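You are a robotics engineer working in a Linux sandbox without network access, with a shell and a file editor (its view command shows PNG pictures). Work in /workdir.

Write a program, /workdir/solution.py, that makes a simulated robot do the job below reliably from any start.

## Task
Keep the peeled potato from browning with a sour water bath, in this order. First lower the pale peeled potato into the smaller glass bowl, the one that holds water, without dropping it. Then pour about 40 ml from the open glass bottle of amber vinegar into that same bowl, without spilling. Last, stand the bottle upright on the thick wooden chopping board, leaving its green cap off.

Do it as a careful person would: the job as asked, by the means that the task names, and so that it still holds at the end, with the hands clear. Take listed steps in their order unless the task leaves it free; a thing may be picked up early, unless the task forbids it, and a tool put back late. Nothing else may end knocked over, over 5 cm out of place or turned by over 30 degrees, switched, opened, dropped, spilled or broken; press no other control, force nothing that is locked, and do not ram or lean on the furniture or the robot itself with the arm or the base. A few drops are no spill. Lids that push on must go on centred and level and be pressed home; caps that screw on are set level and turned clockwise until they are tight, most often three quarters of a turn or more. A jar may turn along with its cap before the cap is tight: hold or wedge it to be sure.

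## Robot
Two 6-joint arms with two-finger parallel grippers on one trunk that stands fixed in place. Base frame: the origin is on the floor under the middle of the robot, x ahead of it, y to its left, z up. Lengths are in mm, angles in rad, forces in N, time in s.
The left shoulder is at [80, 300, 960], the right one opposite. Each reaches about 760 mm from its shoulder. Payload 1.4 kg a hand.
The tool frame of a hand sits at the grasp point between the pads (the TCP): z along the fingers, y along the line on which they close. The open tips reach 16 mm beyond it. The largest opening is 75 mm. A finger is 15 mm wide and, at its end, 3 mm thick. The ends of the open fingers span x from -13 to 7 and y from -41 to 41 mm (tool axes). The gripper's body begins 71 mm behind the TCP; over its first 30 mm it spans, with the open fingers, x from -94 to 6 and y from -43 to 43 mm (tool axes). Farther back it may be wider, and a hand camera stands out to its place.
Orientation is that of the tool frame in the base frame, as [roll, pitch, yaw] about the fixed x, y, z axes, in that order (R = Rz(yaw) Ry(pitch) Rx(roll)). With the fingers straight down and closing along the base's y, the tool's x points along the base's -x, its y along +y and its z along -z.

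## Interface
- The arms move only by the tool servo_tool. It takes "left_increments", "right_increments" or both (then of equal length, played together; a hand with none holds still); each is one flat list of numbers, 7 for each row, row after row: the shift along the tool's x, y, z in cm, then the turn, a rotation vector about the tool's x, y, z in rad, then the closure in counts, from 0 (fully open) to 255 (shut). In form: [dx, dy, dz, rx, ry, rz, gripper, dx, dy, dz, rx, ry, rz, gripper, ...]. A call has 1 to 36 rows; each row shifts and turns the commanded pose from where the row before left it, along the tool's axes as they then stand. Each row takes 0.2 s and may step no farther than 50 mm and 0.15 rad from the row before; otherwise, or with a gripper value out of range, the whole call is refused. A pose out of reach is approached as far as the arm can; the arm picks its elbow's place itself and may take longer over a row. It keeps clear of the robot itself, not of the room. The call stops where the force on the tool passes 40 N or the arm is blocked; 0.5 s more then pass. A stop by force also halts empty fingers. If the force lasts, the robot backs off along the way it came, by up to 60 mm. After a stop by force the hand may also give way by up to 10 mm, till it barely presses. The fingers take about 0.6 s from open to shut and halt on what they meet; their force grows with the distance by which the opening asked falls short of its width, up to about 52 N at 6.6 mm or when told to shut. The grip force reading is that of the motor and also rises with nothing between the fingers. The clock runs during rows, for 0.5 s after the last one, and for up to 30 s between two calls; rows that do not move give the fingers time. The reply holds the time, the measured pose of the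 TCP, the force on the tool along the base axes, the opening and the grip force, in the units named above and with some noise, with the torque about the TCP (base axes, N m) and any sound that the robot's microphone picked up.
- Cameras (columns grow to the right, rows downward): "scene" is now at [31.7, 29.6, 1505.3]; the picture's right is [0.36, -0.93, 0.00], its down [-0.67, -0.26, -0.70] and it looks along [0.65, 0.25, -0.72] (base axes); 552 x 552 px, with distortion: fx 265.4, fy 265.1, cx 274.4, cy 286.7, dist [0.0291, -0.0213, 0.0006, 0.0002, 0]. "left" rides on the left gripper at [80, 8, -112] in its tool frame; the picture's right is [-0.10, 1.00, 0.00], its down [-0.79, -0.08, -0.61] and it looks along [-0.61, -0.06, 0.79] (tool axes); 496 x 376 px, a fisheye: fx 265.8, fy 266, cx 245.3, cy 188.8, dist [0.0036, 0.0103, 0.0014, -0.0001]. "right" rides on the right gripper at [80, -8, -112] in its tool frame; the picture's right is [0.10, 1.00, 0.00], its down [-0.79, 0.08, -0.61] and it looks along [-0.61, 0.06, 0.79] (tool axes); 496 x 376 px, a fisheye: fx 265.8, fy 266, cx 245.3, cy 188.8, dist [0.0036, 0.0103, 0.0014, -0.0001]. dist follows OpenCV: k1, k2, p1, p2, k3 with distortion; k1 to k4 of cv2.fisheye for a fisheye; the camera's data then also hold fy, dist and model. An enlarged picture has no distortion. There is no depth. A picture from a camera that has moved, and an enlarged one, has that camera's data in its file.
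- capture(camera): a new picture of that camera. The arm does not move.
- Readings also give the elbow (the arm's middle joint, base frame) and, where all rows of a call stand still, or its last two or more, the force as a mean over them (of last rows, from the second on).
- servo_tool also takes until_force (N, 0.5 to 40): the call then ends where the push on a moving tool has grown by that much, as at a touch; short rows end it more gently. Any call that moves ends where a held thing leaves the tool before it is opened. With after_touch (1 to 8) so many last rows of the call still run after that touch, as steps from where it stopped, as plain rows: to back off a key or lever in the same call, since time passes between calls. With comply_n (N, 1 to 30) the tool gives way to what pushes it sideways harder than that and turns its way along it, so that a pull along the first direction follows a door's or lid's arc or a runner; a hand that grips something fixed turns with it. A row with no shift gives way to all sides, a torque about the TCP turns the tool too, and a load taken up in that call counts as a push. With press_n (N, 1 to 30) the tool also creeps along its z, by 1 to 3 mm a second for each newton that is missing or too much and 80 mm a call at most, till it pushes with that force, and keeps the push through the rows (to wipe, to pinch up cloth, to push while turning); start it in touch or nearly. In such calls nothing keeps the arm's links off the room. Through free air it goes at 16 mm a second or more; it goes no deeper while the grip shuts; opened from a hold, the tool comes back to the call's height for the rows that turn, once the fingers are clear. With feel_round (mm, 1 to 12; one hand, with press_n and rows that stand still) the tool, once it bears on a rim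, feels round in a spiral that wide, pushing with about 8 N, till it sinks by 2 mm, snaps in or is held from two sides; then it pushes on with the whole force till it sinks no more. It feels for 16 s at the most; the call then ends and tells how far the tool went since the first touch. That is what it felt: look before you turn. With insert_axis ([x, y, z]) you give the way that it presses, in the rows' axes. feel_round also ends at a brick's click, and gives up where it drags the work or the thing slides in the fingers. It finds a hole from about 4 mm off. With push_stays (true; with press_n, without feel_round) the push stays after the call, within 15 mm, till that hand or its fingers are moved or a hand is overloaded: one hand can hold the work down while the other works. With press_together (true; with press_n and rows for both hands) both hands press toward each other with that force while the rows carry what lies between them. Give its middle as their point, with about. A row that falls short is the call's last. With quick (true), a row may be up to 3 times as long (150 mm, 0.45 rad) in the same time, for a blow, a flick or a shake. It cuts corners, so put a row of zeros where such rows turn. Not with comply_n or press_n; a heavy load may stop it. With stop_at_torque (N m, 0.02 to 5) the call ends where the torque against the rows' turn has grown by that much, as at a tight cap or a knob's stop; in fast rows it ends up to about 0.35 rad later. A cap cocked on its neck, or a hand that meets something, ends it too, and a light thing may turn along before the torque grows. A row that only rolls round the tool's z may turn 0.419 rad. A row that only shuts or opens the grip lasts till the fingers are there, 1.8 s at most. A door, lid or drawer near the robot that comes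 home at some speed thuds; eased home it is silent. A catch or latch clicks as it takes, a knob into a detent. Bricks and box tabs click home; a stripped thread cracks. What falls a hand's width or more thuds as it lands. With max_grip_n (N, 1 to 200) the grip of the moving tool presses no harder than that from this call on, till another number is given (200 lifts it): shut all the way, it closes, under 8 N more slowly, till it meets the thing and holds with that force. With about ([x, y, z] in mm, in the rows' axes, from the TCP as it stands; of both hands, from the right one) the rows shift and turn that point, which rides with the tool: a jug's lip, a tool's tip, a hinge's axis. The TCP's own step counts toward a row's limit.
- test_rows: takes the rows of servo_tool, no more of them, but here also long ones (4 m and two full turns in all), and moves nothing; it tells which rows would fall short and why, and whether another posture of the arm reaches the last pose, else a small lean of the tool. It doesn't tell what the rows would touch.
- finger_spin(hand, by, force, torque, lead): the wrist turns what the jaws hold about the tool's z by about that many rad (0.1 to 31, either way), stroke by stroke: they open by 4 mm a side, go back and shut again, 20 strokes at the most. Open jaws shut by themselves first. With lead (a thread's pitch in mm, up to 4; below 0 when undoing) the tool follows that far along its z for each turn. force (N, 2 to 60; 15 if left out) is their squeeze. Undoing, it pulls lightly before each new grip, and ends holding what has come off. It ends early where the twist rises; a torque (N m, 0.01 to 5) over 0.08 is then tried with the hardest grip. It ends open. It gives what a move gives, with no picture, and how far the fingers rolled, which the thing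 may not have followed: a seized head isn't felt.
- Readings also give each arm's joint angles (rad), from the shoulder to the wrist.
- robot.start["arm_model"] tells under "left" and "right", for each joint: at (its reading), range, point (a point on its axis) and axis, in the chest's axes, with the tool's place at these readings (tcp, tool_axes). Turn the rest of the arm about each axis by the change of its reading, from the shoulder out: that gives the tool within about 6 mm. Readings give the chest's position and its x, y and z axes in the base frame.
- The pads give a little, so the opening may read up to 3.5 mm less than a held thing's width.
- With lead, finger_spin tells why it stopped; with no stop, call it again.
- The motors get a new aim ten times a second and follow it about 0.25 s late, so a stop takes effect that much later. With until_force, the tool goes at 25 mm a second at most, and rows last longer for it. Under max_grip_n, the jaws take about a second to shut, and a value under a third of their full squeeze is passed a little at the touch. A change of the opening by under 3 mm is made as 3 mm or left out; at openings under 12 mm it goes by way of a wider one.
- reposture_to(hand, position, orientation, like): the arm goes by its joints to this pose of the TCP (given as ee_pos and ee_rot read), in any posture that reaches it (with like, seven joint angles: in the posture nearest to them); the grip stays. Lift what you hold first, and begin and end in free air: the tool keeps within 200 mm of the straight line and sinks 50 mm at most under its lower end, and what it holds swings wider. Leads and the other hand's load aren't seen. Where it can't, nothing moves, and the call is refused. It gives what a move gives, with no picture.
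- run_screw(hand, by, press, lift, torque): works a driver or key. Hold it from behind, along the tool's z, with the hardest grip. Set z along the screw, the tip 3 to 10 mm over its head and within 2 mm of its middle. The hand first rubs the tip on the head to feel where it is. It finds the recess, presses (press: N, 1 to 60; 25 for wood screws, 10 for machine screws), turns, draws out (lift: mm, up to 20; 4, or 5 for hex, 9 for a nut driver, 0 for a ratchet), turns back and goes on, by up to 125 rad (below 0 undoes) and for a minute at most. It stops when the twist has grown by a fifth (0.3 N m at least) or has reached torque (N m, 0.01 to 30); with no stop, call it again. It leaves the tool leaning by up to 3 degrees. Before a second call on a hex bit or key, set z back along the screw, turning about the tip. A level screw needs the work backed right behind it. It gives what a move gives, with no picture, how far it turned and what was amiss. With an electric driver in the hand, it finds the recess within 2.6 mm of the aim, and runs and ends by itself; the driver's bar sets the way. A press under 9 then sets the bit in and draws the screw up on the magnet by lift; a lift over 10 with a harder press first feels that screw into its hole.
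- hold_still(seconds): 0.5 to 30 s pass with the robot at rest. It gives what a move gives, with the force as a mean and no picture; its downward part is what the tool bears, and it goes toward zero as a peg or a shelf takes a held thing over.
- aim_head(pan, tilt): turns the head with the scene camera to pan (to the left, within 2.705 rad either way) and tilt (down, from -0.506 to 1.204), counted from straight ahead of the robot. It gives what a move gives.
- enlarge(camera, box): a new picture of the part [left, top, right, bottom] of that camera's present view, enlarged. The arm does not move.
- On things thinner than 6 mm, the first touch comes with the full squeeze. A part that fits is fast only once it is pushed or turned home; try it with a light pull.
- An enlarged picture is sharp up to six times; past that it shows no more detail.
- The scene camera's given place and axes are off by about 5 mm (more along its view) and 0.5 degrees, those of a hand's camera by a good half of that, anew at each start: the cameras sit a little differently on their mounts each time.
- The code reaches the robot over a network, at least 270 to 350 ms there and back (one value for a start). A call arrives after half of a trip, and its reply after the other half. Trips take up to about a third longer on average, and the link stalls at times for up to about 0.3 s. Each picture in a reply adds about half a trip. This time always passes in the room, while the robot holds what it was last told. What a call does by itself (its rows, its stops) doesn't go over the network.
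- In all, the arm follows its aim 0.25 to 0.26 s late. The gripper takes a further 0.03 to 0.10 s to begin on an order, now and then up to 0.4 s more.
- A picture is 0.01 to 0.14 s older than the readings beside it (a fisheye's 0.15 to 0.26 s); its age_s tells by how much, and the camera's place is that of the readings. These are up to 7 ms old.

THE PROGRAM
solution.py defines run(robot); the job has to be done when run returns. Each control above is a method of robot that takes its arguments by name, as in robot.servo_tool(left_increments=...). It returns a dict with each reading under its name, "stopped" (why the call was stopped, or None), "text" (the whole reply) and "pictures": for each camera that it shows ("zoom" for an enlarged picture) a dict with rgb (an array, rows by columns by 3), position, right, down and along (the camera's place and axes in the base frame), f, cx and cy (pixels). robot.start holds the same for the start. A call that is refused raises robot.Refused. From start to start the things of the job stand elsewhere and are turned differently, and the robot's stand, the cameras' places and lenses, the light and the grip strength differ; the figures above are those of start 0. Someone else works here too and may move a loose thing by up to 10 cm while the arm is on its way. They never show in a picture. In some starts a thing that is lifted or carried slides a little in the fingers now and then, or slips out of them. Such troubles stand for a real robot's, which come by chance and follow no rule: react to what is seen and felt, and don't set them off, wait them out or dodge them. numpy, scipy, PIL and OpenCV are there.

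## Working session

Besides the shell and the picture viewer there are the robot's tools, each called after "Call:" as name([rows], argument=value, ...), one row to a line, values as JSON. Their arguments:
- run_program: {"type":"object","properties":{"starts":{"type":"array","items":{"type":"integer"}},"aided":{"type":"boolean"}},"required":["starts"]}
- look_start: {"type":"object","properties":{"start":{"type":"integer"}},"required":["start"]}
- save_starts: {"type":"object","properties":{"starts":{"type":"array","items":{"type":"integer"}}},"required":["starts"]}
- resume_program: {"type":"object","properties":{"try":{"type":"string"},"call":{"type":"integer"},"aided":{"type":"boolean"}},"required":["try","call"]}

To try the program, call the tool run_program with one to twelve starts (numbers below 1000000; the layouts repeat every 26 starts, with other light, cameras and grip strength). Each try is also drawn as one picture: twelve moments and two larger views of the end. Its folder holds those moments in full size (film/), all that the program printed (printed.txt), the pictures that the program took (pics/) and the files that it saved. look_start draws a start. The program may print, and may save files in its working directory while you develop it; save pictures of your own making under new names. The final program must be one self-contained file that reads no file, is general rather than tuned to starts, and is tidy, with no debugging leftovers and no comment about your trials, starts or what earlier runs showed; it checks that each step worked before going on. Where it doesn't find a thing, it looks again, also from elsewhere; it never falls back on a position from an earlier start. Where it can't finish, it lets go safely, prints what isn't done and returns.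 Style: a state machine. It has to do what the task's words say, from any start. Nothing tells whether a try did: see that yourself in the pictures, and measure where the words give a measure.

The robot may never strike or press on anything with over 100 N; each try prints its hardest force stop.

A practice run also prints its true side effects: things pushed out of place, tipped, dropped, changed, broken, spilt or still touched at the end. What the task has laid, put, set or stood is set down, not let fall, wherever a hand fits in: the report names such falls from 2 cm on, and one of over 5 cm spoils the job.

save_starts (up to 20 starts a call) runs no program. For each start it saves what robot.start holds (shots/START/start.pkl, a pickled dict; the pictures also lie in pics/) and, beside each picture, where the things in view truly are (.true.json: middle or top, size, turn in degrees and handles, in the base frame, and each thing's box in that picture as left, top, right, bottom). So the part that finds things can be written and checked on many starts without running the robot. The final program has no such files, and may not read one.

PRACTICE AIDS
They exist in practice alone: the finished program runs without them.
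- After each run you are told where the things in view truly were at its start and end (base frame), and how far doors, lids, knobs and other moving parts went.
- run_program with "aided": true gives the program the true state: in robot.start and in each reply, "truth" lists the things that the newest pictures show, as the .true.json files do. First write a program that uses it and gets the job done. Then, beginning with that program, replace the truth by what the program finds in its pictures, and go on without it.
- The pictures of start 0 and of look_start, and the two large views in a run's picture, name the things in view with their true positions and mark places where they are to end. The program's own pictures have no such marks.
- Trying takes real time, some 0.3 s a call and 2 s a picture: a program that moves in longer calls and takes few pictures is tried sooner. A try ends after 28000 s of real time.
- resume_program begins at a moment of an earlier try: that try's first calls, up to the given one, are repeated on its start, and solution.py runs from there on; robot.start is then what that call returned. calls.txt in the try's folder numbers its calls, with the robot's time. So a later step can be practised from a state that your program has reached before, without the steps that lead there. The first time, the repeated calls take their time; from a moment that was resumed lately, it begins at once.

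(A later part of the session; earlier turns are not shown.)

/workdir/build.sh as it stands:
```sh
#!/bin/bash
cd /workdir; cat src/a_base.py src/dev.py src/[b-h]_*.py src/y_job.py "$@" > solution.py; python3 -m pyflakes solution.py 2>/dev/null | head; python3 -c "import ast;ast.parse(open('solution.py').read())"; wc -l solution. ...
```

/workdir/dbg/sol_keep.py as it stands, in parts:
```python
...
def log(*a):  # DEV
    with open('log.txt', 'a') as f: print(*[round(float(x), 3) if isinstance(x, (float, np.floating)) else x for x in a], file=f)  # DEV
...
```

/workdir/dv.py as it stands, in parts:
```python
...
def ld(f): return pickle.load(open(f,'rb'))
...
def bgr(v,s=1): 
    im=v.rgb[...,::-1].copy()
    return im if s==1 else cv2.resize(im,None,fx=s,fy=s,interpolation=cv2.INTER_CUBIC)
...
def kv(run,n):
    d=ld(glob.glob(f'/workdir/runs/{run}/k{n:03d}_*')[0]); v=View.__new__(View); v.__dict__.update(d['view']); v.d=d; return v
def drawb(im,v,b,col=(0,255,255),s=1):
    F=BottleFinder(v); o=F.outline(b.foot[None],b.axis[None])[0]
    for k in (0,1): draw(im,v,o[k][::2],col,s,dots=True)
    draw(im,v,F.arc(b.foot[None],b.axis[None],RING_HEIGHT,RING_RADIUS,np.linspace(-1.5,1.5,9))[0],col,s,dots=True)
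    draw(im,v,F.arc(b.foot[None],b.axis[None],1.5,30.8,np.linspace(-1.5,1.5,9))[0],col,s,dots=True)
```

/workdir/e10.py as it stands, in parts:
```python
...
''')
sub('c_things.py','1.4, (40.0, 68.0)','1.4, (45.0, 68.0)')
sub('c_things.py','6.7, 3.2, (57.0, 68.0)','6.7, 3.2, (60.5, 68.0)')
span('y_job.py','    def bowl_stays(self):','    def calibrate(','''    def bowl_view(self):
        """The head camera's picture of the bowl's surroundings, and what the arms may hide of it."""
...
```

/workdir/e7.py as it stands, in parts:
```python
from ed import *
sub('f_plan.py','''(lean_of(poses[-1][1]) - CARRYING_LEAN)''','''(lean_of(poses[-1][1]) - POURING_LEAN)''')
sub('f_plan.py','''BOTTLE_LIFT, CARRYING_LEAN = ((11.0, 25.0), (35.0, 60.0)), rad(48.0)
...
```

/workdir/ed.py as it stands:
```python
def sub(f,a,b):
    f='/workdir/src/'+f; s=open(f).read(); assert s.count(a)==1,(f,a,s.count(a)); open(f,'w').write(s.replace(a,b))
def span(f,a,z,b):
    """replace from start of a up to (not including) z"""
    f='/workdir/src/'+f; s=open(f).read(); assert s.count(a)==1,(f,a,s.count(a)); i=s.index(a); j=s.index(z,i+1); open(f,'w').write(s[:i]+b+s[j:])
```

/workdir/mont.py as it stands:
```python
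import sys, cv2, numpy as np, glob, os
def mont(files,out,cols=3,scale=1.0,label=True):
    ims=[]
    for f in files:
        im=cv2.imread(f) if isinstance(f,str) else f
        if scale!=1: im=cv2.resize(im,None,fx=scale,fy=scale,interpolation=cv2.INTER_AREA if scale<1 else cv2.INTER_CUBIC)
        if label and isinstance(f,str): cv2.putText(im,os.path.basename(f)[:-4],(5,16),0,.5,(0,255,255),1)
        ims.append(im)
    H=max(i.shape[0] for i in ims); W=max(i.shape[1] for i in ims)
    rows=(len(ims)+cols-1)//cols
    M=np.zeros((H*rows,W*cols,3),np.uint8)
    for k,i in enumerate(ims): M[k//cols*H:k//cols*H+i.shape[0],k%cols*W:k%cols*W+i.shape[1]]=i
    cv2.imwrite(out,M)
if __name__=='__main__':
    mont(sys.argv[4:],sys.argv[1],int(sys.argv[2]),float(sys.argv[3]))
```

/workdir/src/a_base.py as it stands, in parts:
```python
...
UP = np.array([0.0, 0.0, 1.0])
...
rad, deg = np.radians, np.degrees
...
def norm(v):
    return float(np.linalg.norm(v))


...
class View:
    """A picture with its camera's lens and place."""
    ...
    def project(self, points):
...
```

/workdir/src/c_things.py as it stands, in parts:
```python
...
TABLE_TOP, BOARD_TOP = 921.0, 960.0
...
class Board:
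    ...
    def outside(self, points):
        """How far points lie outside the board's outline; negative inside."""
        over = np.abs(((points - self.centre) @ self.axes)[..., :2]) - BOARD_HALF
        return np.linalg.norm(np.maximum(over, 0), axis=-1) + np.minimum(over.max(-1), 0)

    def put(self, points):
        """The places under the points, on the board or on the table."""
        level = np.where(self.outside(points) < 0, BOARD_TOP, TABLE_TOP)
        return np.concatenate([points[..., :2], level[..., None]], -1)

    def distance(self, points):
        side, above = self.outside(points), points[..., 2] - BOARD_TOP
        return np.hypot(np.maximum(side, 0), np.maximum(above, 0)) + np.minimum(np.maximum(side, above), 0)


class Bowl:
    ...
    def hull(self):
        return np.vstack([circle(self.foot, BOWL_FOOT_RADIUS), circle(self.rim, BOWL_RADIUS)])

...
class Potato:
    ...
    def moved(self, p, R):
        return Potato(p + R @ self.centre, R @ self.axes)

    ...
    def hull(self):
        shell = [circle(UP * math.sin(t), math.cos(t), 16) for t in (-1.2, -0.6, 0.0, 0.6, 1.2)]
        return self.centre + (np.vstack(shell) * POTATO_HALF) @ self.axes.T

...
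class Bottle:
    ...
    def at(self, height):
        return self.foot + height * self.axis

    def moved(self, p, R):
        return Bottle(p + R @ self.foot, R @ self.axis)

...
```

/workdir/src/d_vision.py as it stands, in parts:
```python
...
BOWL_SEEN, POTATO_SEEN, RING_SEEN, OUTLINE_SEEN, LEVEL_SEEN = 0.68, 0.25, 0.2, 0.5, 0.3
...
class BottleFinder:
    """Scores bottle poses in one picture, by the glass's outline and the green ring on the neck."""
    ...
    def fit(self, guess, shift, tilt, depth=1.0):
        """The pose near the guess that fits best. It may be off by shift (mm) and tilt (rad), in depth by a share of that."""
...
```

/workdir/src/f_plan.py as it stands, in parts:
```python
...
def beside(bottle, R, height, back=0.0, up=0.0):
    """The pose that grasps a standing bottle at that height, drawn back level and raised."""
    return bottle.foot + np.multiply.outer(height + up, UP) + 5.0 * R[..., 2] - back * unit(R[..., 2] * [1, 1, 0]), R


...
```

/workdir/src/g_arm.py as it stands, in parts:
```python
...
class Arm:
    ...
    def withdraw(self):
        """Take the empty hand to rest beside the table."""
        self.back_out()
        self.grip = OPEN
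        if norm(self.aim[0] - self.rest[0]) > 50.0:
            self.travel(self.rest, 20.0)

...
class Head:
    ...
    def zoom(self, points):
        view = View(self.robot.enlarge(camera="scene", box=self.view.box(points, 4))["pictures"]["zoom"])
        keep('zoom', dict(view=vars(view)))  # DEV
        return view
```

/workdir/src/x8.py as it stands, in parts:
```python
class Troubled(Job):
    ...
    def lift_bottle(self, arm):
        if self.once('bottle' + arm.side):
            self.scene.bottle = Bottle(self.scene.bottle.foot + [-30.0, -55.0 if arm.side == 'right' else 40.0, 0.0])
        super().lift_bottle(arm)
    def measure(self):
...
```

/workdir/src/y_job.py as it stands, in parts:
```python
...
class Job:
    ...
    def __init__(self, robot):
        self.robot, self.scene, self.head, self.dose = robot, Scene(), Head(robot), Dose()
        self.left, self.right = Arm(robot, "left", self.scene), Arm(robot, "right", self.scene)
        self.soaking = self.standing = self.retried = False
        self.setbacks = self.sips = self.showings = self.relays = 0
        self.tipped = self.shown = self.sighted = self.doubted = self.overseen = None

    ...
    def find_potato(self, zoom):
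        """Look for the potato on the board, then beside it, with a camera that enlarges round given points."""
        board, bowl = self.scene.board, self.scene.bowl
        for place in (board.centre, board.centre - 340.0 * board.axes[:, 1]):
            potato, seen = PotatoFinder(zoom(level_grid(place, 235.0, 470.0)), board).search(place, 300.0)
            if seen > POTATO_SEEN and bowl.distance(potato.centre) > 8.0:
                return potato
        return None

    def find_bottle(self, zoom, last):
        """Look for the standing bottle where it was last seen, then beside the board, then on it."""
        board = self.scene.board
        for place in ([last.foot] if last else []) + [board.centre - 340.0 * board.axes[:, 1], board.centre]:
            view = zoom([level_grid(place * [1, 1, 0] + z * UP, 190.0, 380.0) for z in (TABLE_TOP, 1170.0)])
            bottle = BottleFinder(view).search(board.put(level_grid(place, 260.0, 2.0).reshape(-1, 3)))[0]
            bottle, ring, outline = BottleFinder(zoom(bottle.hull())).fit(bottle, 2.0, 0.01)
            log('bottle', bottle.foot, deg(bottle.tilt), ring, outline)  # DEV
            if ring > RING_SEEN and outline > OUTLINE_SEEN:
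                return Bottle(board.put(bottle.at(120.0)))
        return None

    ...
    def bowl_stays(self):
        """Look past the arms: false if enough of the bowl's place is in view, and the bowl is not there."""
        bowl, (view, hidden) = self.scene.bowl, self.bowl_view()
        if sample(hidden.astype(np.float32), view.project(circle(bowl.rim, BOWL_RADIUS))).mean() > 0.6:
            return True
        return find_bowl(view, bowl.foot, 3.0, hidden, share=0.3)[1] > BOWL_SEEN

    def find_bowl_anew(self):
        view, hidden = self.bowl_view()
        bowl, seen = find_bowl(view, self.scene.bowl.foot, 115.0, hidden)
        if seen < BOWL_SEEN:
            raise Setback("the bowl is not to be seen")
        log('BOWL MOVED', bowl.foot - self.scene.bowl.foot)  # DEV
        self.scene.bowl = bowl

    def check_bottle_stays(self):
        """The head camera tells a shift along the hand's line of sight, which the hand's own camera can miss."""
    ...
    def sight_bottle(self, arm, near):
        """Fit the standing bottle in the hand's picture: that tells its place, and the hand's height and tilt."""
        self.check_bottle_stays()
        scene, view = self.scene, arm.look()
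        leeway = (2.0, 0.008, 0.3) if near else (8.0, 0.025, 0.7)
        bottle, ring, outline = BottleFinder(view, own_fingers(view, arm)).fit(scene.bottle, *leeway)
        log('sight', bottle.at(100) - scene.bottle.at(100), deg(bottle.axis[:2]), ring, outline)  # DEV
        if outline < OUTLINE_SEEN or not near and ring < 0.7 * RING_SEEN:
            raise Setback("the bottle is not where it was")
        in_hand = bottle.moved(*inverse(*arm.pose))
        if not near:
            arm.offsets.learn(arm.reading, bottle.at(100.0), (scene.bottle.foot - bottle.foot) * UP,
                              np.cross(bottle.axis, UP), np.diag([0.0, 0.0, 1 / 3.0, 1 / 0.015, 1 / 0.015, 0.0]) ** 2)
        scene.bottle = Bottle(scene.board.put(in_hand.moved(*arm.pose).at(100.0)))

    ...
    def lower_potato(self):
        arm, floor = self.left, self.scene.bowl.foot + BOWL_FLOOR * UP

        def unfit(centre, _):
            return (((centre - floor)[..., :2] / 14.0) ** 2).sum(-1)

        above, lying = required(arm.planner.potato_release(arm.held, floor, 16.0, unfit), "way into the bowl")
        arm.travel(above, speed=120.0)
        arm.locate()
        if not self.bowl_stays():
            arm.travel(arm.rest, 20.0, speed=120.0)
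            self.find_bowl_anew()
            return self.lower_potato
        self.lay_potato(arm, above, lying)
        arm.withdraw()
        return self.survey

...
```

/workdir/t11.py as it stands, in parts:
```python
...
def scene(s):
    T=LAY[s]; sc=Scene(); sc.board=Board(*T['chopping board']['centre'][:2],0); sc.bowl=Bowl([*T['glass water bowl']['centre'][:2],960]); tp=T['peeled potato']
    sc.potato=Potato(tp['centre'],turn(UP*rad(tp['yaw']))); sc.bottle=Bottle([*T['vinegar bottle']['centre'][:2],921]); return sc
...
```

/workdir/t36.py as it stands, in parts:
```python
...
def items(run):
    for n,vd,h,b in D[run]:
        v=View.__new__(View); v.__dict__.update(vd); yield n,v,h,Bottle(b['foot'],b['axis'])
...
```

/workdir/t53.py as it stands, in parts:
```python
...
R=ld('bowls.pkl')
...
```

View /workdir/dbg/m.png

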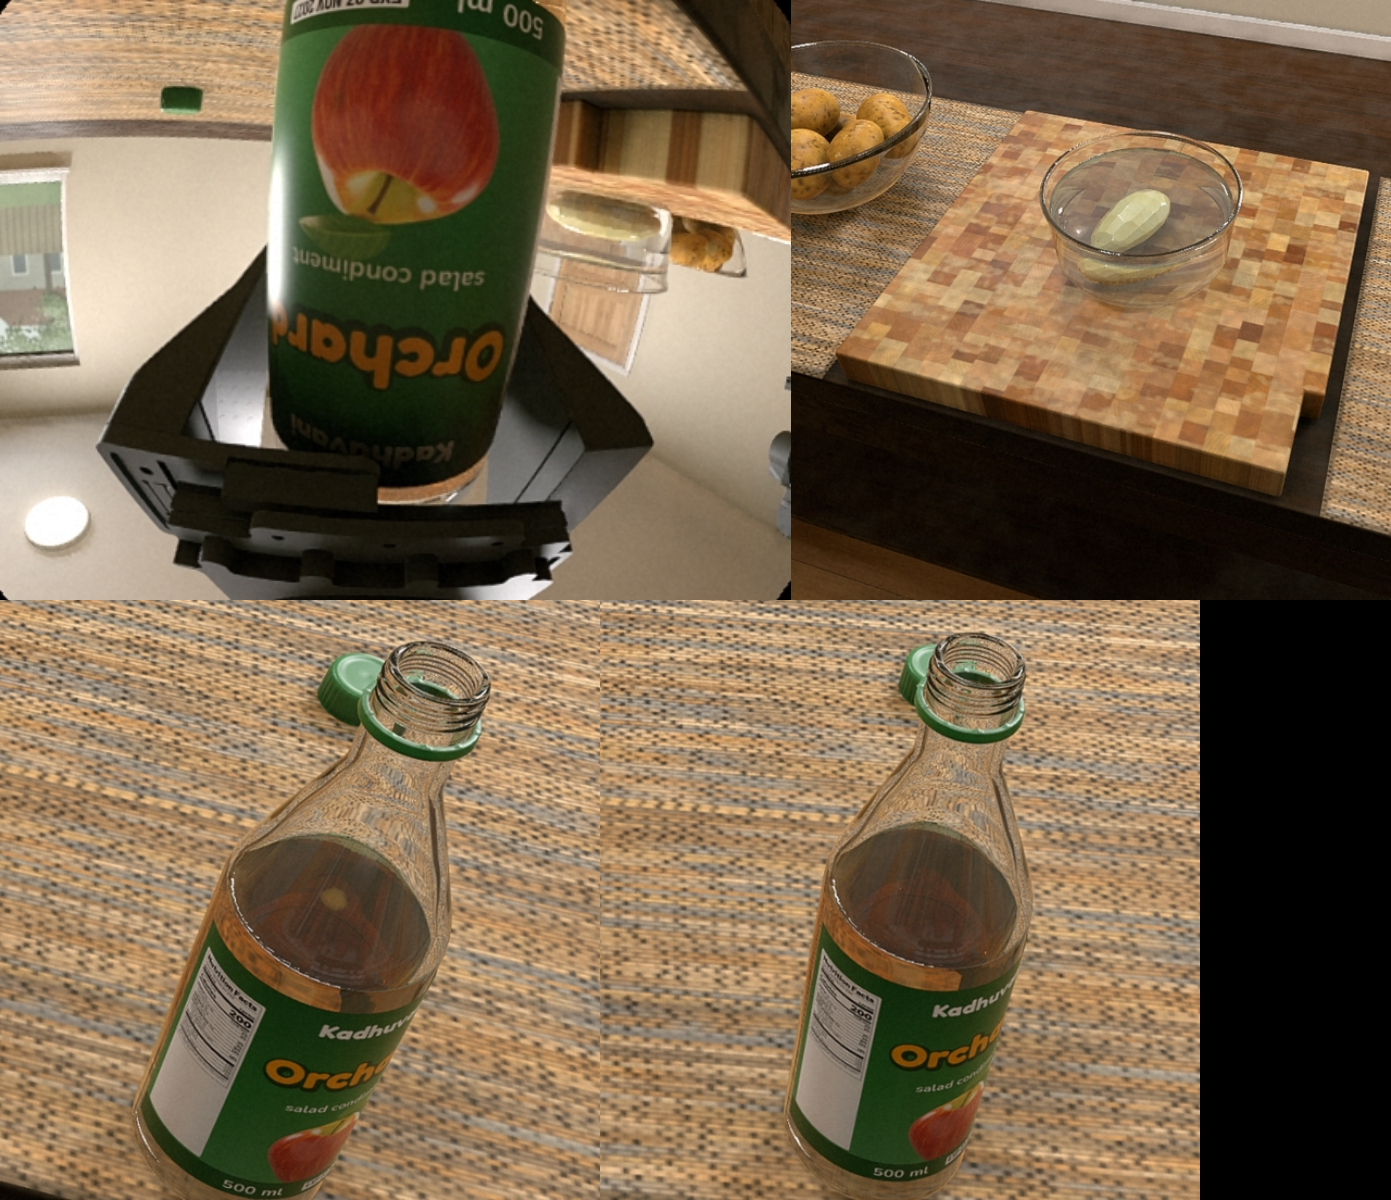

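```bash
cd /workdir && cat > t64.py <<'E'
from dv import *
ims=[]
for n,f in ((71,(421.3,-127.5,920.1)),(72,(421.3,-127.5,920.1)),(104,(416.1,-135.5,921))):
    v=kv('039_start7',n)
    for lee in ((2,0.01),(4,0.03),(10,0.01),(20,0.005),(8,0.05)):
        b,r,o=BottleFinder(v).fit(Bottle(f),*lee)
        print(n,lee,b.foot,deg(b.axis[:2]),round(r,2),round(o,2))
    im=bgr(v); drawb(im,v,b); ims.append(im)
    print(v.origin)
cv2.imwrite('dbg/m.png',np.hstack(ims))
E
python3 t64.py; grep -n . runs/039_start7/calls.txt | awk -F'[ :]' '1' | sed -n '150,185p' | cut -c1-120
```

```text
71 (2, 0.01) [ 422.5 -129.9  920. ] [0.2 0.9] 0.46 0.48
71 (4, 0.03) [ 415.6 -137.8  919.2] [2.3 3. ] 0.47 0.72
71 (10, 0.01) [ 427.1 -126.1  914.4] [ 0.5 -0.3] 0.46 0.46
71 (20, 0.005) [ 432.2 -128.6  911. ] [0.1 0. ] 0.44 0.46
71 (8, 0.05) [ 413.7 -137.   923.1] [1.8 3.2] 0.46 0.73
[  33.4   24.6 1505.4]
72 (2, 0.01) [ 421.6 -127.6  919.5] [0.3 0.3] 0.82 0.44
72 (4, 0.03) [ 424.8 -138.5  919.3] [-0.4  3.1] 0.81 0.55
72 (10, 0.01) [ 423.  -128.4  917.9] [0.3 0.3] 0.83 0.44
72 (20, 0.005) [ 429.7 -130.6  911.7] [0.3 0.1] 0.84 0.4
72 (8, 0.05) [ 410.9 -136.8  921.7] [2.6 2.9] 0.84 0.61
[  33.4   24.6 1505.4]
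104 (2, 0.01) [ 414.7 -135.5  921.7] [0.9 1.5] 0.14 0.52
104 (4, 0.03) [ 413.9 -136.   920.4] [1.8 2.9] 0.88 0.62
104 (10, 0.01) [ 415.1 -121.4  925.3] [ 0.4 -0.6] 0.87 0.43
104 (20, 0.005) [ 410.5 -120.1  930.9] [ 0.  -0.3] 0.86 0.42
104 (8, 0.05) [ 418.2 -139.1  913.6] [2.5 3. ] 0.88 0.64
[  39.1    8.4 1509.5]
150:150 293.9 s enlarge
151:151 295.2 s enlarge
152:152 296.9 s enlarge
153:153 297.8 s enlarge
154:154 299.5 s enlarge
155:155 300.4 s enlarge
156:156 302.2 s enlarge
157:157 304.4 s aim_head
158:158 304.7 s capture
159:159 305.3 s enlarge
160:160 306.7 s enlarge
161:161 308.5 s enlarge
162:162 309.4 s enlarge
163:163 311.1 s enlarge
164:164 312.0 s enlarge
165:165 313.8 s enlarge
166:166 315.8 s aim_head
167:167 316.1 s capture
168:168 316.7 s enlarge
169:169 318.2 s enlarge
170:170 320.0 s enlarge
171:171 324.3 s servo_tool
172:172 324.6 s capture
173:173 328.9 s servo_tool
174:174 329.2 s enlarge
175:175 330.4 s capture
176:176 333.8 s servo_tool
177:177 335.0 s servo_tool
178:178 335.4 s enlarge
179:179 336.5 s capture
180:180 339.9 s servo_tool
181:181 344.9 s servo_tool
182:182 346.4 s aim_head
183:183 346.7 s capture
184:184 347.3 s enlarge
185:185 348.6 s enlarge
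```

```bash
cd /workdir && cp solution.py old/harness_039.py && cat > solution.py <<'E'
def run(robot):
    r = robot.capture(camera="scene")
    for t in r["truth"]:
        if 'bottle' in t['name'] or 'placemat' in t['name'] or t['name']=='lid':
            print({k: v for k, v in t.items() if k not in ('box','own_corners')})
    robot.enlarge(camera="scene", box=[310, 330, 402, 460])
E
```

```text
(no output)
```

Call:
resume_program(try="039_start7", call=150, aided=true)

```text
start 7: the program ran to its end; ended at 295 s after 2 calls; force stops 0; side effects: none; picture: runs/040_start7/film.png
truly, at the start (base frame, mm): peeled potato middle [434.0, 141.0, 983.0], turned -84.0 degrees; glass water bowl middle [590.0, 218.0, 1003.0], turned 90.0 degrees; vinegar bottle middle [652.0, -89.0, 1038.0], turned -59.0 degrees; chopping board middle [590.0, 228.0, 940.0], turned 90.0 degrees; woven placemat middle [609.0, -202.0, 921.0], its own corners [[849.0, -398.0, 921.0], [849.0, -8.0, 921.0], [369.0, -9.0, 921.0], [370.0, -395.0, 921.0]], 100% lying open; lid middle [649.0, -180.0, 929.0], turned 90.0 degrees; potato middle [575.0, 607.0, 997.0], turned 33.0 degrees; potato middle [602.0, 555.0, 1008.0], turned -175.0 degrees; potato middle [577.0, 670.0, 976.0], turned 84.0 degrees; saucepan lid middle [492.0, -652.0, 1035.0], turned -70.0 degrees; saucepan middle [520.0, -730.0, 969.0], turned -70.0 degrees; woven placemat middle [609.0, 664.0, 921.0], its own corners [[849.0, 469.0, 921.0], [849.0, 859.0, 921.0], [369.0, 859.0, 921.0], [369.0, 469.0, 921.0]], 100% lying open; large glass bowl middle [642.0, 634.0, 979.0], turned 90.0 degrees
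truly, at the end (base frame, mm): peeled potato middle [583.0, 227.0, 989.0], turned -17.0 degrees; glass water bowl middle [590.0, 218.0, 1003.0], turned 90.0 degrees; vinegar bottle middle [415.0, -125.0, 1038.0], turned -54.0 degrees; chopping board middle [590.0, 228.0, 940.0], turned 90.0 degrees; saucepan lid middle [492.0, -652.0, 1035.0], turned -70.0 degrees; saucepan middle [520.0, -730.0, 969.0], turned -70.0 degrees; potato middle [575.0, 607.0, 997.0], turned 33.0 degrees; potato middle [602.0, 555.0, 1008.0], turned -175.0 degrees; potato middle [577.0, 670.0, 976.0], turned 84.0 degrees; woven placemat middle [609.0, 664.0, 921.0], its own corners [[849.0, 469.0, 921.0], [849.0, 859.0, 921.0], [369.0, 859.0, 921.0], [369.0, 469.0, 921.0]], 100% lying open; large glass bowl middle [642.0, 634.0, 979.0], turned 90.0 degrees; potato middle [675.0, 566.0, 992.0], turned 46.0 degrees; potato middle [653.0, 656.0, 1003.0], turned -178.0 degrees; potato middle [622.0, 723.0, 1022.0], turned -175.0 degrees; potato middle [648.0, 706.0, 976.0], turned -172.0 degrees
{'name': 'vinegar bottle', 'centre': [415.0, -125.0, 1038.0], 'size': [66.0, 66.0, 233.0], 'yaw': -54.0, 'tilt': 4, 'foot_top_z': [920.0, 1157.0]}
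{'name': 'woven placemat', 'centre': [609.0, 664.0, 921.0], 'corners': [[369.0, 859.0, 921.0], [369.0, 469.0, 921.0], [849.0, 469.0, 921.0], [849.0, 859.0, 921.0]], 'top_z': 921.0, 'lies_open': 1.0}
```

```bash
cd /workdir && cp -r src old/src_v5 && cat > e11.py <<'E'
from ed import *
sub('c_things.py', '''    def distance(self, points):
        side, above = self.outside(points), points[..., 2] - BOARD_TOP
''', '''    def stood(self, bottle, axis=UP):
        """The bottle set on the board or the table with the given axis, its body staying where it is."""
        return Bottle(self.put(bottle.at(110.0) - 110.0 * axis), axis)

    def distance(self, points):
        side, above = self.outside(points), points[..., 2] - BOARD_TOP
''')
span('y_job.py', '''            bottle, ring, outline = BottleFinder(zoom(bottle.hull())).fit(bottle, 2.0, 0.01)
''', '''        return None

    def find_loose_things''', '''            finder = BottleFinder(zoom(bottle.hull()))
            upright, leaning = finder.fit(bottle, 2.0, 0.01), finder.fit(bottle, 6.0, 0.045)
            leans = leaning[2] > upright[2] + 0.08 and leaning[0].tilt > rad(1.5)
            bottle, ring, outline = leaning if leans else upright
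            log('bottle', bottle.foot, deg(bottle.tilt), ring, outline, 'leaning', deg(leaning[0].tilt), leaning[2] - upright[2])  # DEV
            if ring > RING_SEEN and outline > OUTLINE_SEEN:
                return board.stood(bottle, bottle.axis if leans else UP)
''')
sub('y_job.py', '''        if outline < OUTLINE_SEEN or not near and ring < 0.7 * RING_SEEN:''', '''        if outline < OUTLINE_SEEN + (-0.05 if near else 0.05) or not near and ring < 0.7 * RING_SEEN:''')
sub('y_job.py', '''np.cross(bottle.axis, UP), np.diag''', '''np.cross(bottle.axis, scene.bottle.axis), np.diag''')
sub('y_job.py', '''scene.bottle = Bottle(scene.board.put(in_hand.moved(*arm.pose).at(100.0)))''', '''scene.bottle = scene.board.stood(in_hand.moved(*arm.pose), scene.bottle.axis)''')
sub('f_plan.py', '''    return bottle.foot + np.multiply.outer(height + up, UP) + 5.0 * R[..., 2]''', '''    return bottle.foot + np.multiply.outer(height, bottle.axis) + up * UP + 5.0 * R[..., 2]''')
E
cat ed.py; python3 e11.py; sed -n '/def find_bottle/,/def find_loose/p' src/y_job.py
```

```text
def sub(f,a,b):
    f='/workdir/src/'+f; s=open(f).read(); assert s.count(a)==1,(f,a,s.count(a)); open(f,'w').write(s.replace(a,b))
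def span(f,a,z,b):
    """replace from start of a up to (not including) z"""
    f='/workdir/src/'+f; s=open(f).read(); assert s.count(a)==1,(f,a,s.count(a)); i=s.index(a); j=s.index(z,i+1); open(f,'w').write(s[:i]+b+s[j:])
    def find_bottle(self, zoom, last):
        """Look for the standing bottle where it was last seen, then beside the board, then on it."""
        board = self.scene.board
        for place in ([last.foot] if last else []) + [board.centre - 340.0 * board.axes[:, 1], board.centre]:
            view = zoom([level_grid(place * [1, 1, 0] + z * UP, 190.0, 380.0) for z in (TABLE_TOP, 1170.0)])
            bottle = BottleFinder(view).search(board.put(level_grid(place, 260.0, 2.0).reshape(-1, 3)))[0]
            finder = BottleFinder(zoom(bottle.hull()))
            upright, leaning = finder.fit(bottle, 2.0, 0.01), finder.fit(bottle, 6.0, 0.045)
            leans = leaning[2] > upright[2] + 0.08 and leaning[0].tilt > rad(1.5)
            bottle, ring, outline = leaning if leans else upright
            log('bottle', bottle.foot, deg(bottle.tilt), ring, outline, 'leaning', deg(leaning[0].tilt), leaning[2] - upright[2])  # DEV
            if ring > RING_SEEN and outline > OUTLINE_SEEN:
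                return board.stood(bottle, bottle.axis if leans else UP)
        return None

    def find_loose_things(self, zoom, last_bottle=None):
```

```bash
cd /workdir && nproc && cat > t65.py <<'E'
from dv import *
import re
from multiprocessing import Pool
def one(run):
    feet=[]
    for l in open(run+'/log.txt'):
        m=re.match(r'bottle \[(.*)\] (\S+) (\S+) (\S+)',l)
        if m and float(m[3])>0.2: feet.append(np.array(m[1].split(),float))
    out=[]
    for f in sorted(glob.glob(run+'/k*_zoom.pkl')):
        d=ld(f); v=View.__new__(View); v.__dict__.update(d['view'])
        for ft in feet:
            q=v.project(Bottle(ft).hull())
            mid=(q.min(0)+q.max(0))/2
            if np.ptp(q[:,1])>0.6*v.height and np.abs(mid-[v.width/2,v.height/2]).max()<25:
                F=BottleFinder(v); t=time.time()
                u,l=F.fit(Bottle(ft),2.0,0.01),F.fit(Bottle(ft),6.0,0.045)
                out.append('%s %s up %.2f %.2f lean %.2f %.2f gain %.2f tilt %.1f %s %.1fs'%(run[5:],f[-13:-9],u[1],u[2],l[1],l[2],l[2]-u[2],deg(l[0].tilt),'LEANS' if l[2]>u[2]+.08 and l[0].tilt>rad(1.5) else '',time.time()-t))
                break
    return out
if __name__=='__main__':
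    with Pool(4) as p:
        R=[x for o in p.map(one,sorted(glob.glob('runs/03[6-9]_*'))) for x in o]
    print(len(R))
    for x in R:
        if float(x.split('gain ')[1].split()[0])>0.035 or float(x.split(' up ')[1].split()[1])<0.56: print(x)
E
OMP_NUM_THREADS=1 timeout 560 python3 t65.py
```

```text
2
187
037_start145 k005 up 0.89 0.63 lean 0.86 0.68 gain 0.05 tilt 0.4  1.4s
037_start145 k017 up 0.88 0.63 lean 0.86 0.67 gain 0.04 tilt 0.8  1.4s
037_start150 k050 up 0.92 0.71 lean 0.91 0.75 gain 0.04 tilt 1.3  1.7s
037_start152 k047 up 0.94 0.71 lean 0.94 0.74 gain 0.04 tilt 0.5  1.4s
038_start7 k075 up 0.20 0.41 lean 0.22 0.43 gain 0.01 tilt 2.0  1.1s
038_start7 k081 up 0.25 0.40 lean 0.24 0.43 gain 0.02 tilt 3.4  1.3s
038_start7 k087 up 0.24 0.41 lean 0.24 0.42 gain 0.02 tilt 1.2  0.8s
038_start7 k093 up 0.19 0.42 lean 0.26 0.41 gain -0.01 tilt 3.2  1.0s
038_start7 k099 up 0.23 0.41 lean 0.23 0.43 gain 0.02 tilt 3.7  1.1s
038_start7 k115 up 0.19 0.41 lean 0.21 0.42 gain 0.01 tilt 2.9  0.7s
038_start7 k121 up 0.34 0.37 lean 0.35 0.37 gain 0.00 tilt 2.8  0.7s
038_start7 k127 up 0.19 0.44 lean 0.19 0.45 gain 0.01 tilt 4.3  1.0s
038_start7 k133 up 0.19 0.42 lean 0.26 0.43 gain 0.01 tilt 3.1  1.2s
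038_start7 k139 up 0.21 0.42 lean 0.21 0.43 gain 0.01 tilt 4.1  1.0s
038_start7 k155 up 0.25 0.41 lean 0.24 0.41 gain 0.00 tilt 1.3  0.6s
038_start7 k161 up 0.25 0.39 lean 0.24 0.41 gain 0.02 tilt 1.0  0.7s
038_start7 k167 up 0.31 0.39 lean 0.34 0.41 gain 0.02 tilt 5.1  0.6s
038_start7 k173 up 0.21 0.41 lean 0.22 0.43 gain 0.02 tilt 4.1  0.7s
038_start7 k179 up 0.28 0.37 lean 0.27 0.41 gain 0.03 tilt 2.8  0.6s
038_start7 k195 up 0.23 0.42 lean 0.20 0.42 gain 0.00 tilt 1.3  0.6s
038_start7 k201 up 0.24 0.40 lean 0.21 0.43 gain 0.02 tilt 3.5  0.6s
038_start7 k207 up 0.18 0.41 lean 0.24 0.43 gain 0.02 tilt 3.2  0.6s
038_start7 k213 up 0.21 0.42 lean 0.21 0.44 gain 0.02 tilt 3.2  0.6s
038_start7 k219 up 0.29 0.38 lean 0.27 0.41 gain 0.03 tilt 2.7  0.8s
038_start7 k235 up 0.25 0.40 lean 0.24 0.42 gain 0.02 tilt 3.4  0.7s
038_start7 k241 up 0.23 0.39 lean 0.19 0.44 gain 0.05 tilt 4.3  0.7s
038_start7 k247 up 0.18 0.43 lean 0.26 0.42 gain -0.01 tilt 3.2  0.7s
038_start7 k253 up 0.20 0.42 lean 0.22 0.43 gain 0.01 tilt 4.0  0.7s
038_start7 k259 up 0.20 0.42 lean 0.25 0.41 gain -0.01 tilt 3.7  0.7s
038_start7 k275 up 0.25 0.40 lean 0.23 0.42 gain 0.02 tilt 0.8  0.7s
038_start7 k281 up 0.19 0.43 lean 0.25 0.42 gain -0.01 tilt 3.0  0.7s
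038_start7 k287 up 0.22 0.42 lean 0.22 0.43 gain 0.01 tilt 3.1  0.7s
038_start7 k293 up 0.19 0.41 lean 0.25 0.37 gain -0.04 tilt 1.7  0.7s
038_start7 k299 up 0.24 0.40 lean 0.24 0.40 gain 0.00 tilt 1.0  0.7s
038_start7 k315 up 0.25 0.39 lean 0.20 0.44 gain 0.04 tilt 4.5  0.7s
038_start7 k321 up 0.19 0.42 lean 0.20 0.42 gain -0.01 tilt 1.3  0.7s
038_start7 k327 up 0.21 0.41 lean 0.22 0.43 gain 0.02 tilt 4.1  0.7s
038_start7 k333 up 0.27 0.37 lean 0.34 0.39 gain 0.02 tilt 4.0  0.7s
038_start7 k339 up 0.24 0.41 lean 0.24 0.41 gain 0.00 tilt 1.2  0.7s
038_start7 k355 up 0.17 0.43 lean 0.19 0.45 gain 0.02 tilt 4.5  0.7s
038_start7 k361 up 0.19 0.42 lean 0.19 0.43 gain 0.02 tilt 0.2  0.7s
038_start7 k367 up 0.21 0.43 lean 0.21 0.42 gain -0.01 tilt 2.1  0.7s
038_start7 k373 up 0.21 0.41 lean 0.24 0.37 gain -0.04 tilt 1.6  0.7s
038_start7 k379 up 0.26 0.40 lean 0.25 0.42 gain 0.02 tilt 2.2  0.7s
039_start147 k074 up 0.86 0.48 lean 0.87 0.52 gain 0.04 tilt 2.2  0.7s
039_start147 k094 up 0.87 0.44 lean 0.89 0.41 gain -0.03 tilt 2.3  0.7s
039_start2 k059 up 0.89 0.47 lean 0.90 0.46 gain -0.01 tilt 2.8  1.1s
039_start2 k062 up 0.11 0.51 lean 0.09 0.56 gain 0.05 tilt 0.1  1.1s
039_start7 k066 up 0.90 0.49 lean 0.92 0.51 gain 0.01 tilt 2.2  0.7s
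039_start7 k072 up 0.82 0.44 lean 0.85 0.60 gain 0.15 tilt 3.4 LEANS 0.7s
039_start7 k074 up 0.81 0.45 lean 0.85 0.60 gain 0.15 tilt 3.2 LEANS 0.7s
039_start7 k080 up 0.84 0.44 lean 0.87 0.65 gain 0.21 tilt 4.1 LEANS 0.7s
039_start7 k082 up 0.85 0.44 lean 0.87 0.65 gain 0.21 tilt 4.1 LEANS 0.7s
039_start7 k088 up 0.83 0.43 lean 0.85 0.63 gain 0.20 tilt 3.9 LEANS 0.7s
039_start7 k090 up 0.83 0.42 lean 0.86 0.66 gain 0.24 tilt 4.0 LEANS 0.7s
039_start7 k096 up 0.84 0.44 lean 0.83 0.63 gain 0.19 tilt 4.0 LEANS 0.7s
039_start7 k098 up 0.84 0.44 lean 0.84 0.63 gain 0.19 tilt 4.0 LEANS 0.7s
039_start7 k104 up 0.85 0.47 lean 0.88 0.63 gain 0.17 tilt 3.9 LEANS 0.7s
039_start7 k106 up 0.84 0.46 lean 0.87 0.63 gain 0.17 tilt 4.0 LEANS 0.7s
039_start7 k108 up 0.85 0.46 lean 0.87 0.61 gain 0.15 tilt 3.2 LEANS 0.7s
039_start7 k113 up 0.83 0.44 lean 0.84 0.60 gain 0.16 tilt 3.4 LEANS 0.7s
039_start7 k115 up 0.82 0.45 lean 0.85 0.60 gain 0.16 tilt 3.4 LEANS 0.7s
039_start7 k121 up 0.84 0.44 lean 0.85 0.65 gain 0.21 tilt 3.9 LEANS 0.7s
039_start7 k123 up 0.82 0.44 lean 0.86 0.65 gain 0.20 tilt 4.0 LEANS 0.7s
039_start7 k129 up 0.83 0.42 lean 0.85 0.63 gain 0.21 tilt 3.9 LEANS 0.7s
039_start7 k131 up 0.82 0.45 lean 0.85 0.61 gain 0.15 tilt 3.3 LEANS 0.7s
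039_start7 k137 up 0.82 0.45 lean 0.83 0.63 gain 0.19 tilt 4.0 LEANS 0.7s
039_start7 k139 up 0.83 0.44 lean 0.83 0.63 gain 0.19 tilt 4.0 LEANS 0.7s
039_start7 k145 up 0.85 0.46 lean 0.87 0.62 gain 0.16 tilt 3.3 LEANS 0.7s
039_start7 k147 up 0.85 0.46 lean 0.88 0.62 gain 0.16 tilt 3.3 LEANS 0.7s
039_start7 k158 up 0.82 0.45 lean 0.84 0.60 gain 0.15 tilt 3.4 LEANS 0.7s
039_start7 k160 up 0.83 0.44 lean 0.84 0.60 gain 0.16 tilt 3.4 LEANS 0.7s
039_start7 k166 up 0.84 0.43 lean 0.86 0.65 gain 0.22 tilt 4.1 LEANS 0.7s
039_start7 k168 up 0.85 0.43 lean 0.86 0.65 gain 0.22 tilt 4.1 LEANS 0.7s
039_start7 k174 up 0.82 0.44 lean 0.84 0.63 gain 0.19 tilt 3.8 LEANS 0.7s
039_start7 k176 up 0.83 0.43 lean 0.85 0.61 gain 0.18 tilt 3.4 LEANS 0.7s
039_start7 k178 up 0.83 0.44 lean 0.87 0.54 gain 0.10 tilt 4.9 LEANS 0.7s
039_start7 k181 up 0.84 0.42 lean 0.88 0.48 gain 0.06 tilt 5.6  0.7s
```

```bash
cd /workdir && cat > e12.py <<'E'
from ed import *
sub('y_job.py', '''self.setbacks = self.sips = self.showings = self.relays = 0''', '''self.setbacks = self.sips = self.showings = self.relays = self.false_alarms = 0''')
sub('y_job.py', '''share=0.3)[1] > BOWL_SEEN
''', '''share=0.3)[1] > BOWL_SEEN - 0.1 * self.false_alarms
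''')
sub('y_job.py', '''        self.scene.bowl = bowl

    def check''', '''        self.false_alarms += norm(bowl.foot - self.scene.bowl.foot) < 4.0
        self.scene.bowl = bowl

    def check''')
sub('y_job.py', '''        if not self.bowl_stays():
            return self.approach_bowl
''', '''        if not self.bowl_stays():
            self.right.withdraw()
            self.find_bowl_anew()
            return self.approach_bowl
''')
sub('x8.py', '''            self.scene.bottle = Bottle(self.scene.bottle.foot + [-30.0, -55.0 if arm.side == 'right' else 40.0, 0.0])
''', '''            self.overseen = self.scene.bottle = Bottle(self.scene.bottle.foot + [-30.0, -25.0 if arm.side == 'right' else 20.0, 0.0])
''')
E
python3 e12.py; ./build.sh; grep -n 'DEV' solution.py | cut -c1-140
```

```text
1866 solution.py
273:import pickle  # DEV
274:np.set_printoptions(precision=1, suppress=True, linewidth=220)  # DEV
275:def log(*a):  # DEV
276:    with open('log.txt', 'a') as f: print(*[round(float(x), 3) if isinstance(x, (float, np.floating)) else x for x in a], file=f)  # DEV
277:def keep(name, data):  # DEV
278:    keep.n = getattr(keep, 'n', 0) + 1  # DEV
279:    with open('k%03d_%s.pkl' % (keep.n, name), 'wb') as f: pickle.dump(data, f)  # DEV
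514:    log('find board', best)  # DEV
534:    log('board', best, quality)  # DEV
557:    log('bowl', best, quality, np.median(scores))  # DEV
586:    log('yellow', share)  # DEV
641:        log('potato', best, contrast[0], edge[0])  # DEV
773:    log('level', level, scores[peak], scores[np.abs(levels - levels[peak]) > 3].max(), 'depth', depth, 'band', band)  # DEV
839:    log('locate', len(source), len(points), np.std(fit.fun), shift, deg(spin))  # DEV
865:    log('mount', shift, quality)  # DEV
969:        log('plan', np.round(np.clip(best, low, high), 2).tolist(), -score)  # DEV
999:        log('route', cost(bends[None])[0], np.abs(bends).max())  # DEV
1232:        self.reply = reply  # DEV
1272:        log('  move', self.side[0], len(commands) - 1, self.pose[0], 'err', self.pose[0] - poses[-1][0], deg(turn_vector(self.pose[1] @
1273:        with open('joints.txt', 'a') as f: print(self.outward, len(poses), self.weight, *self.target, *self.kinematics.angles(*self.rea
1283:            log(' | '.join(l for l in reply['text'].split('\n') if not l.startswith(('chest', 'left_', 'right_')))[:700], reply['stoppe
1340:        log('grip', self.opening, self.reply[self.side + '_finger_force'])  # DEV
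1353:        log('borne at', rise)  # DEV
1390:        keep(self.side, dict(view=vars(view), pose=self.pose, reading=self.reading, held=self.held and vars(self.held)))  # DEV
1415:        keep('head', dict(view=vars(self.view)))  # DEV
1419:        keep('zoom', dict(view=vars(view)))  # DEV
1442:            log('STATE', state.__name__)  # DEV
1447:                log('SETBACK', trouble)  # DEV
1489:            log('bottle', bottle.foot, deg(bottle.tilt), ring, outline, 'leaning', deg(leaning[0].tilt), leaning[2] - upright[2])  # DE
1521:        log('BOWL MOVED', bowl.foot - self.scene.bowl.foot)  # DEV
1532:        log('overseen', in_sight, BottleFinder(view).fit(self.overseen, 2.0, 0.01)[1:])  # DEV
1547:        log('potato at', shift, shift @ closing, deg(potato.yaw - expected.yaw) % 180, seen)  # DEV
1561:        log('sight', bottle.at(100) - scene.bottle.at(100), deg(bottle.axis[:2]), ring, outline)  # DEV
1588:        arm.look()  # DEV
1590:        arm.look()  # DEV
1623:        arm.look()  # DEV
1628:        arm.look()  # DEV
1645:        arm.look()  # DEV
1760:        keep('holder', dict(pose=arm.pose, held=vars(arm.held), opening=arm.opening))  # DEV
1764:            log('first sighting', self.sighted.at(90) - arm.held.at(90), deg(np.cross(arm.held.axis, self.sighted.axis)))  # DEV
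1769:        log('MEASURE', 'slid', now.at(90) - self.sighted.at(90), deg(np.cross(self.sighted.axis, now.axis)), ring, outline, 'tilt', deg
1778:        log('POURED', self.dose.poured, 'tilt error', deg(self.dose.tilt_error))  # DEV
1808:        log('SIP want', dose.next_amount(), 'tilt', deg(tilt), 'reached', deg(tilts[0]), deg(dose.last_sip[0]), 'for', dose.last_sip[1]
```

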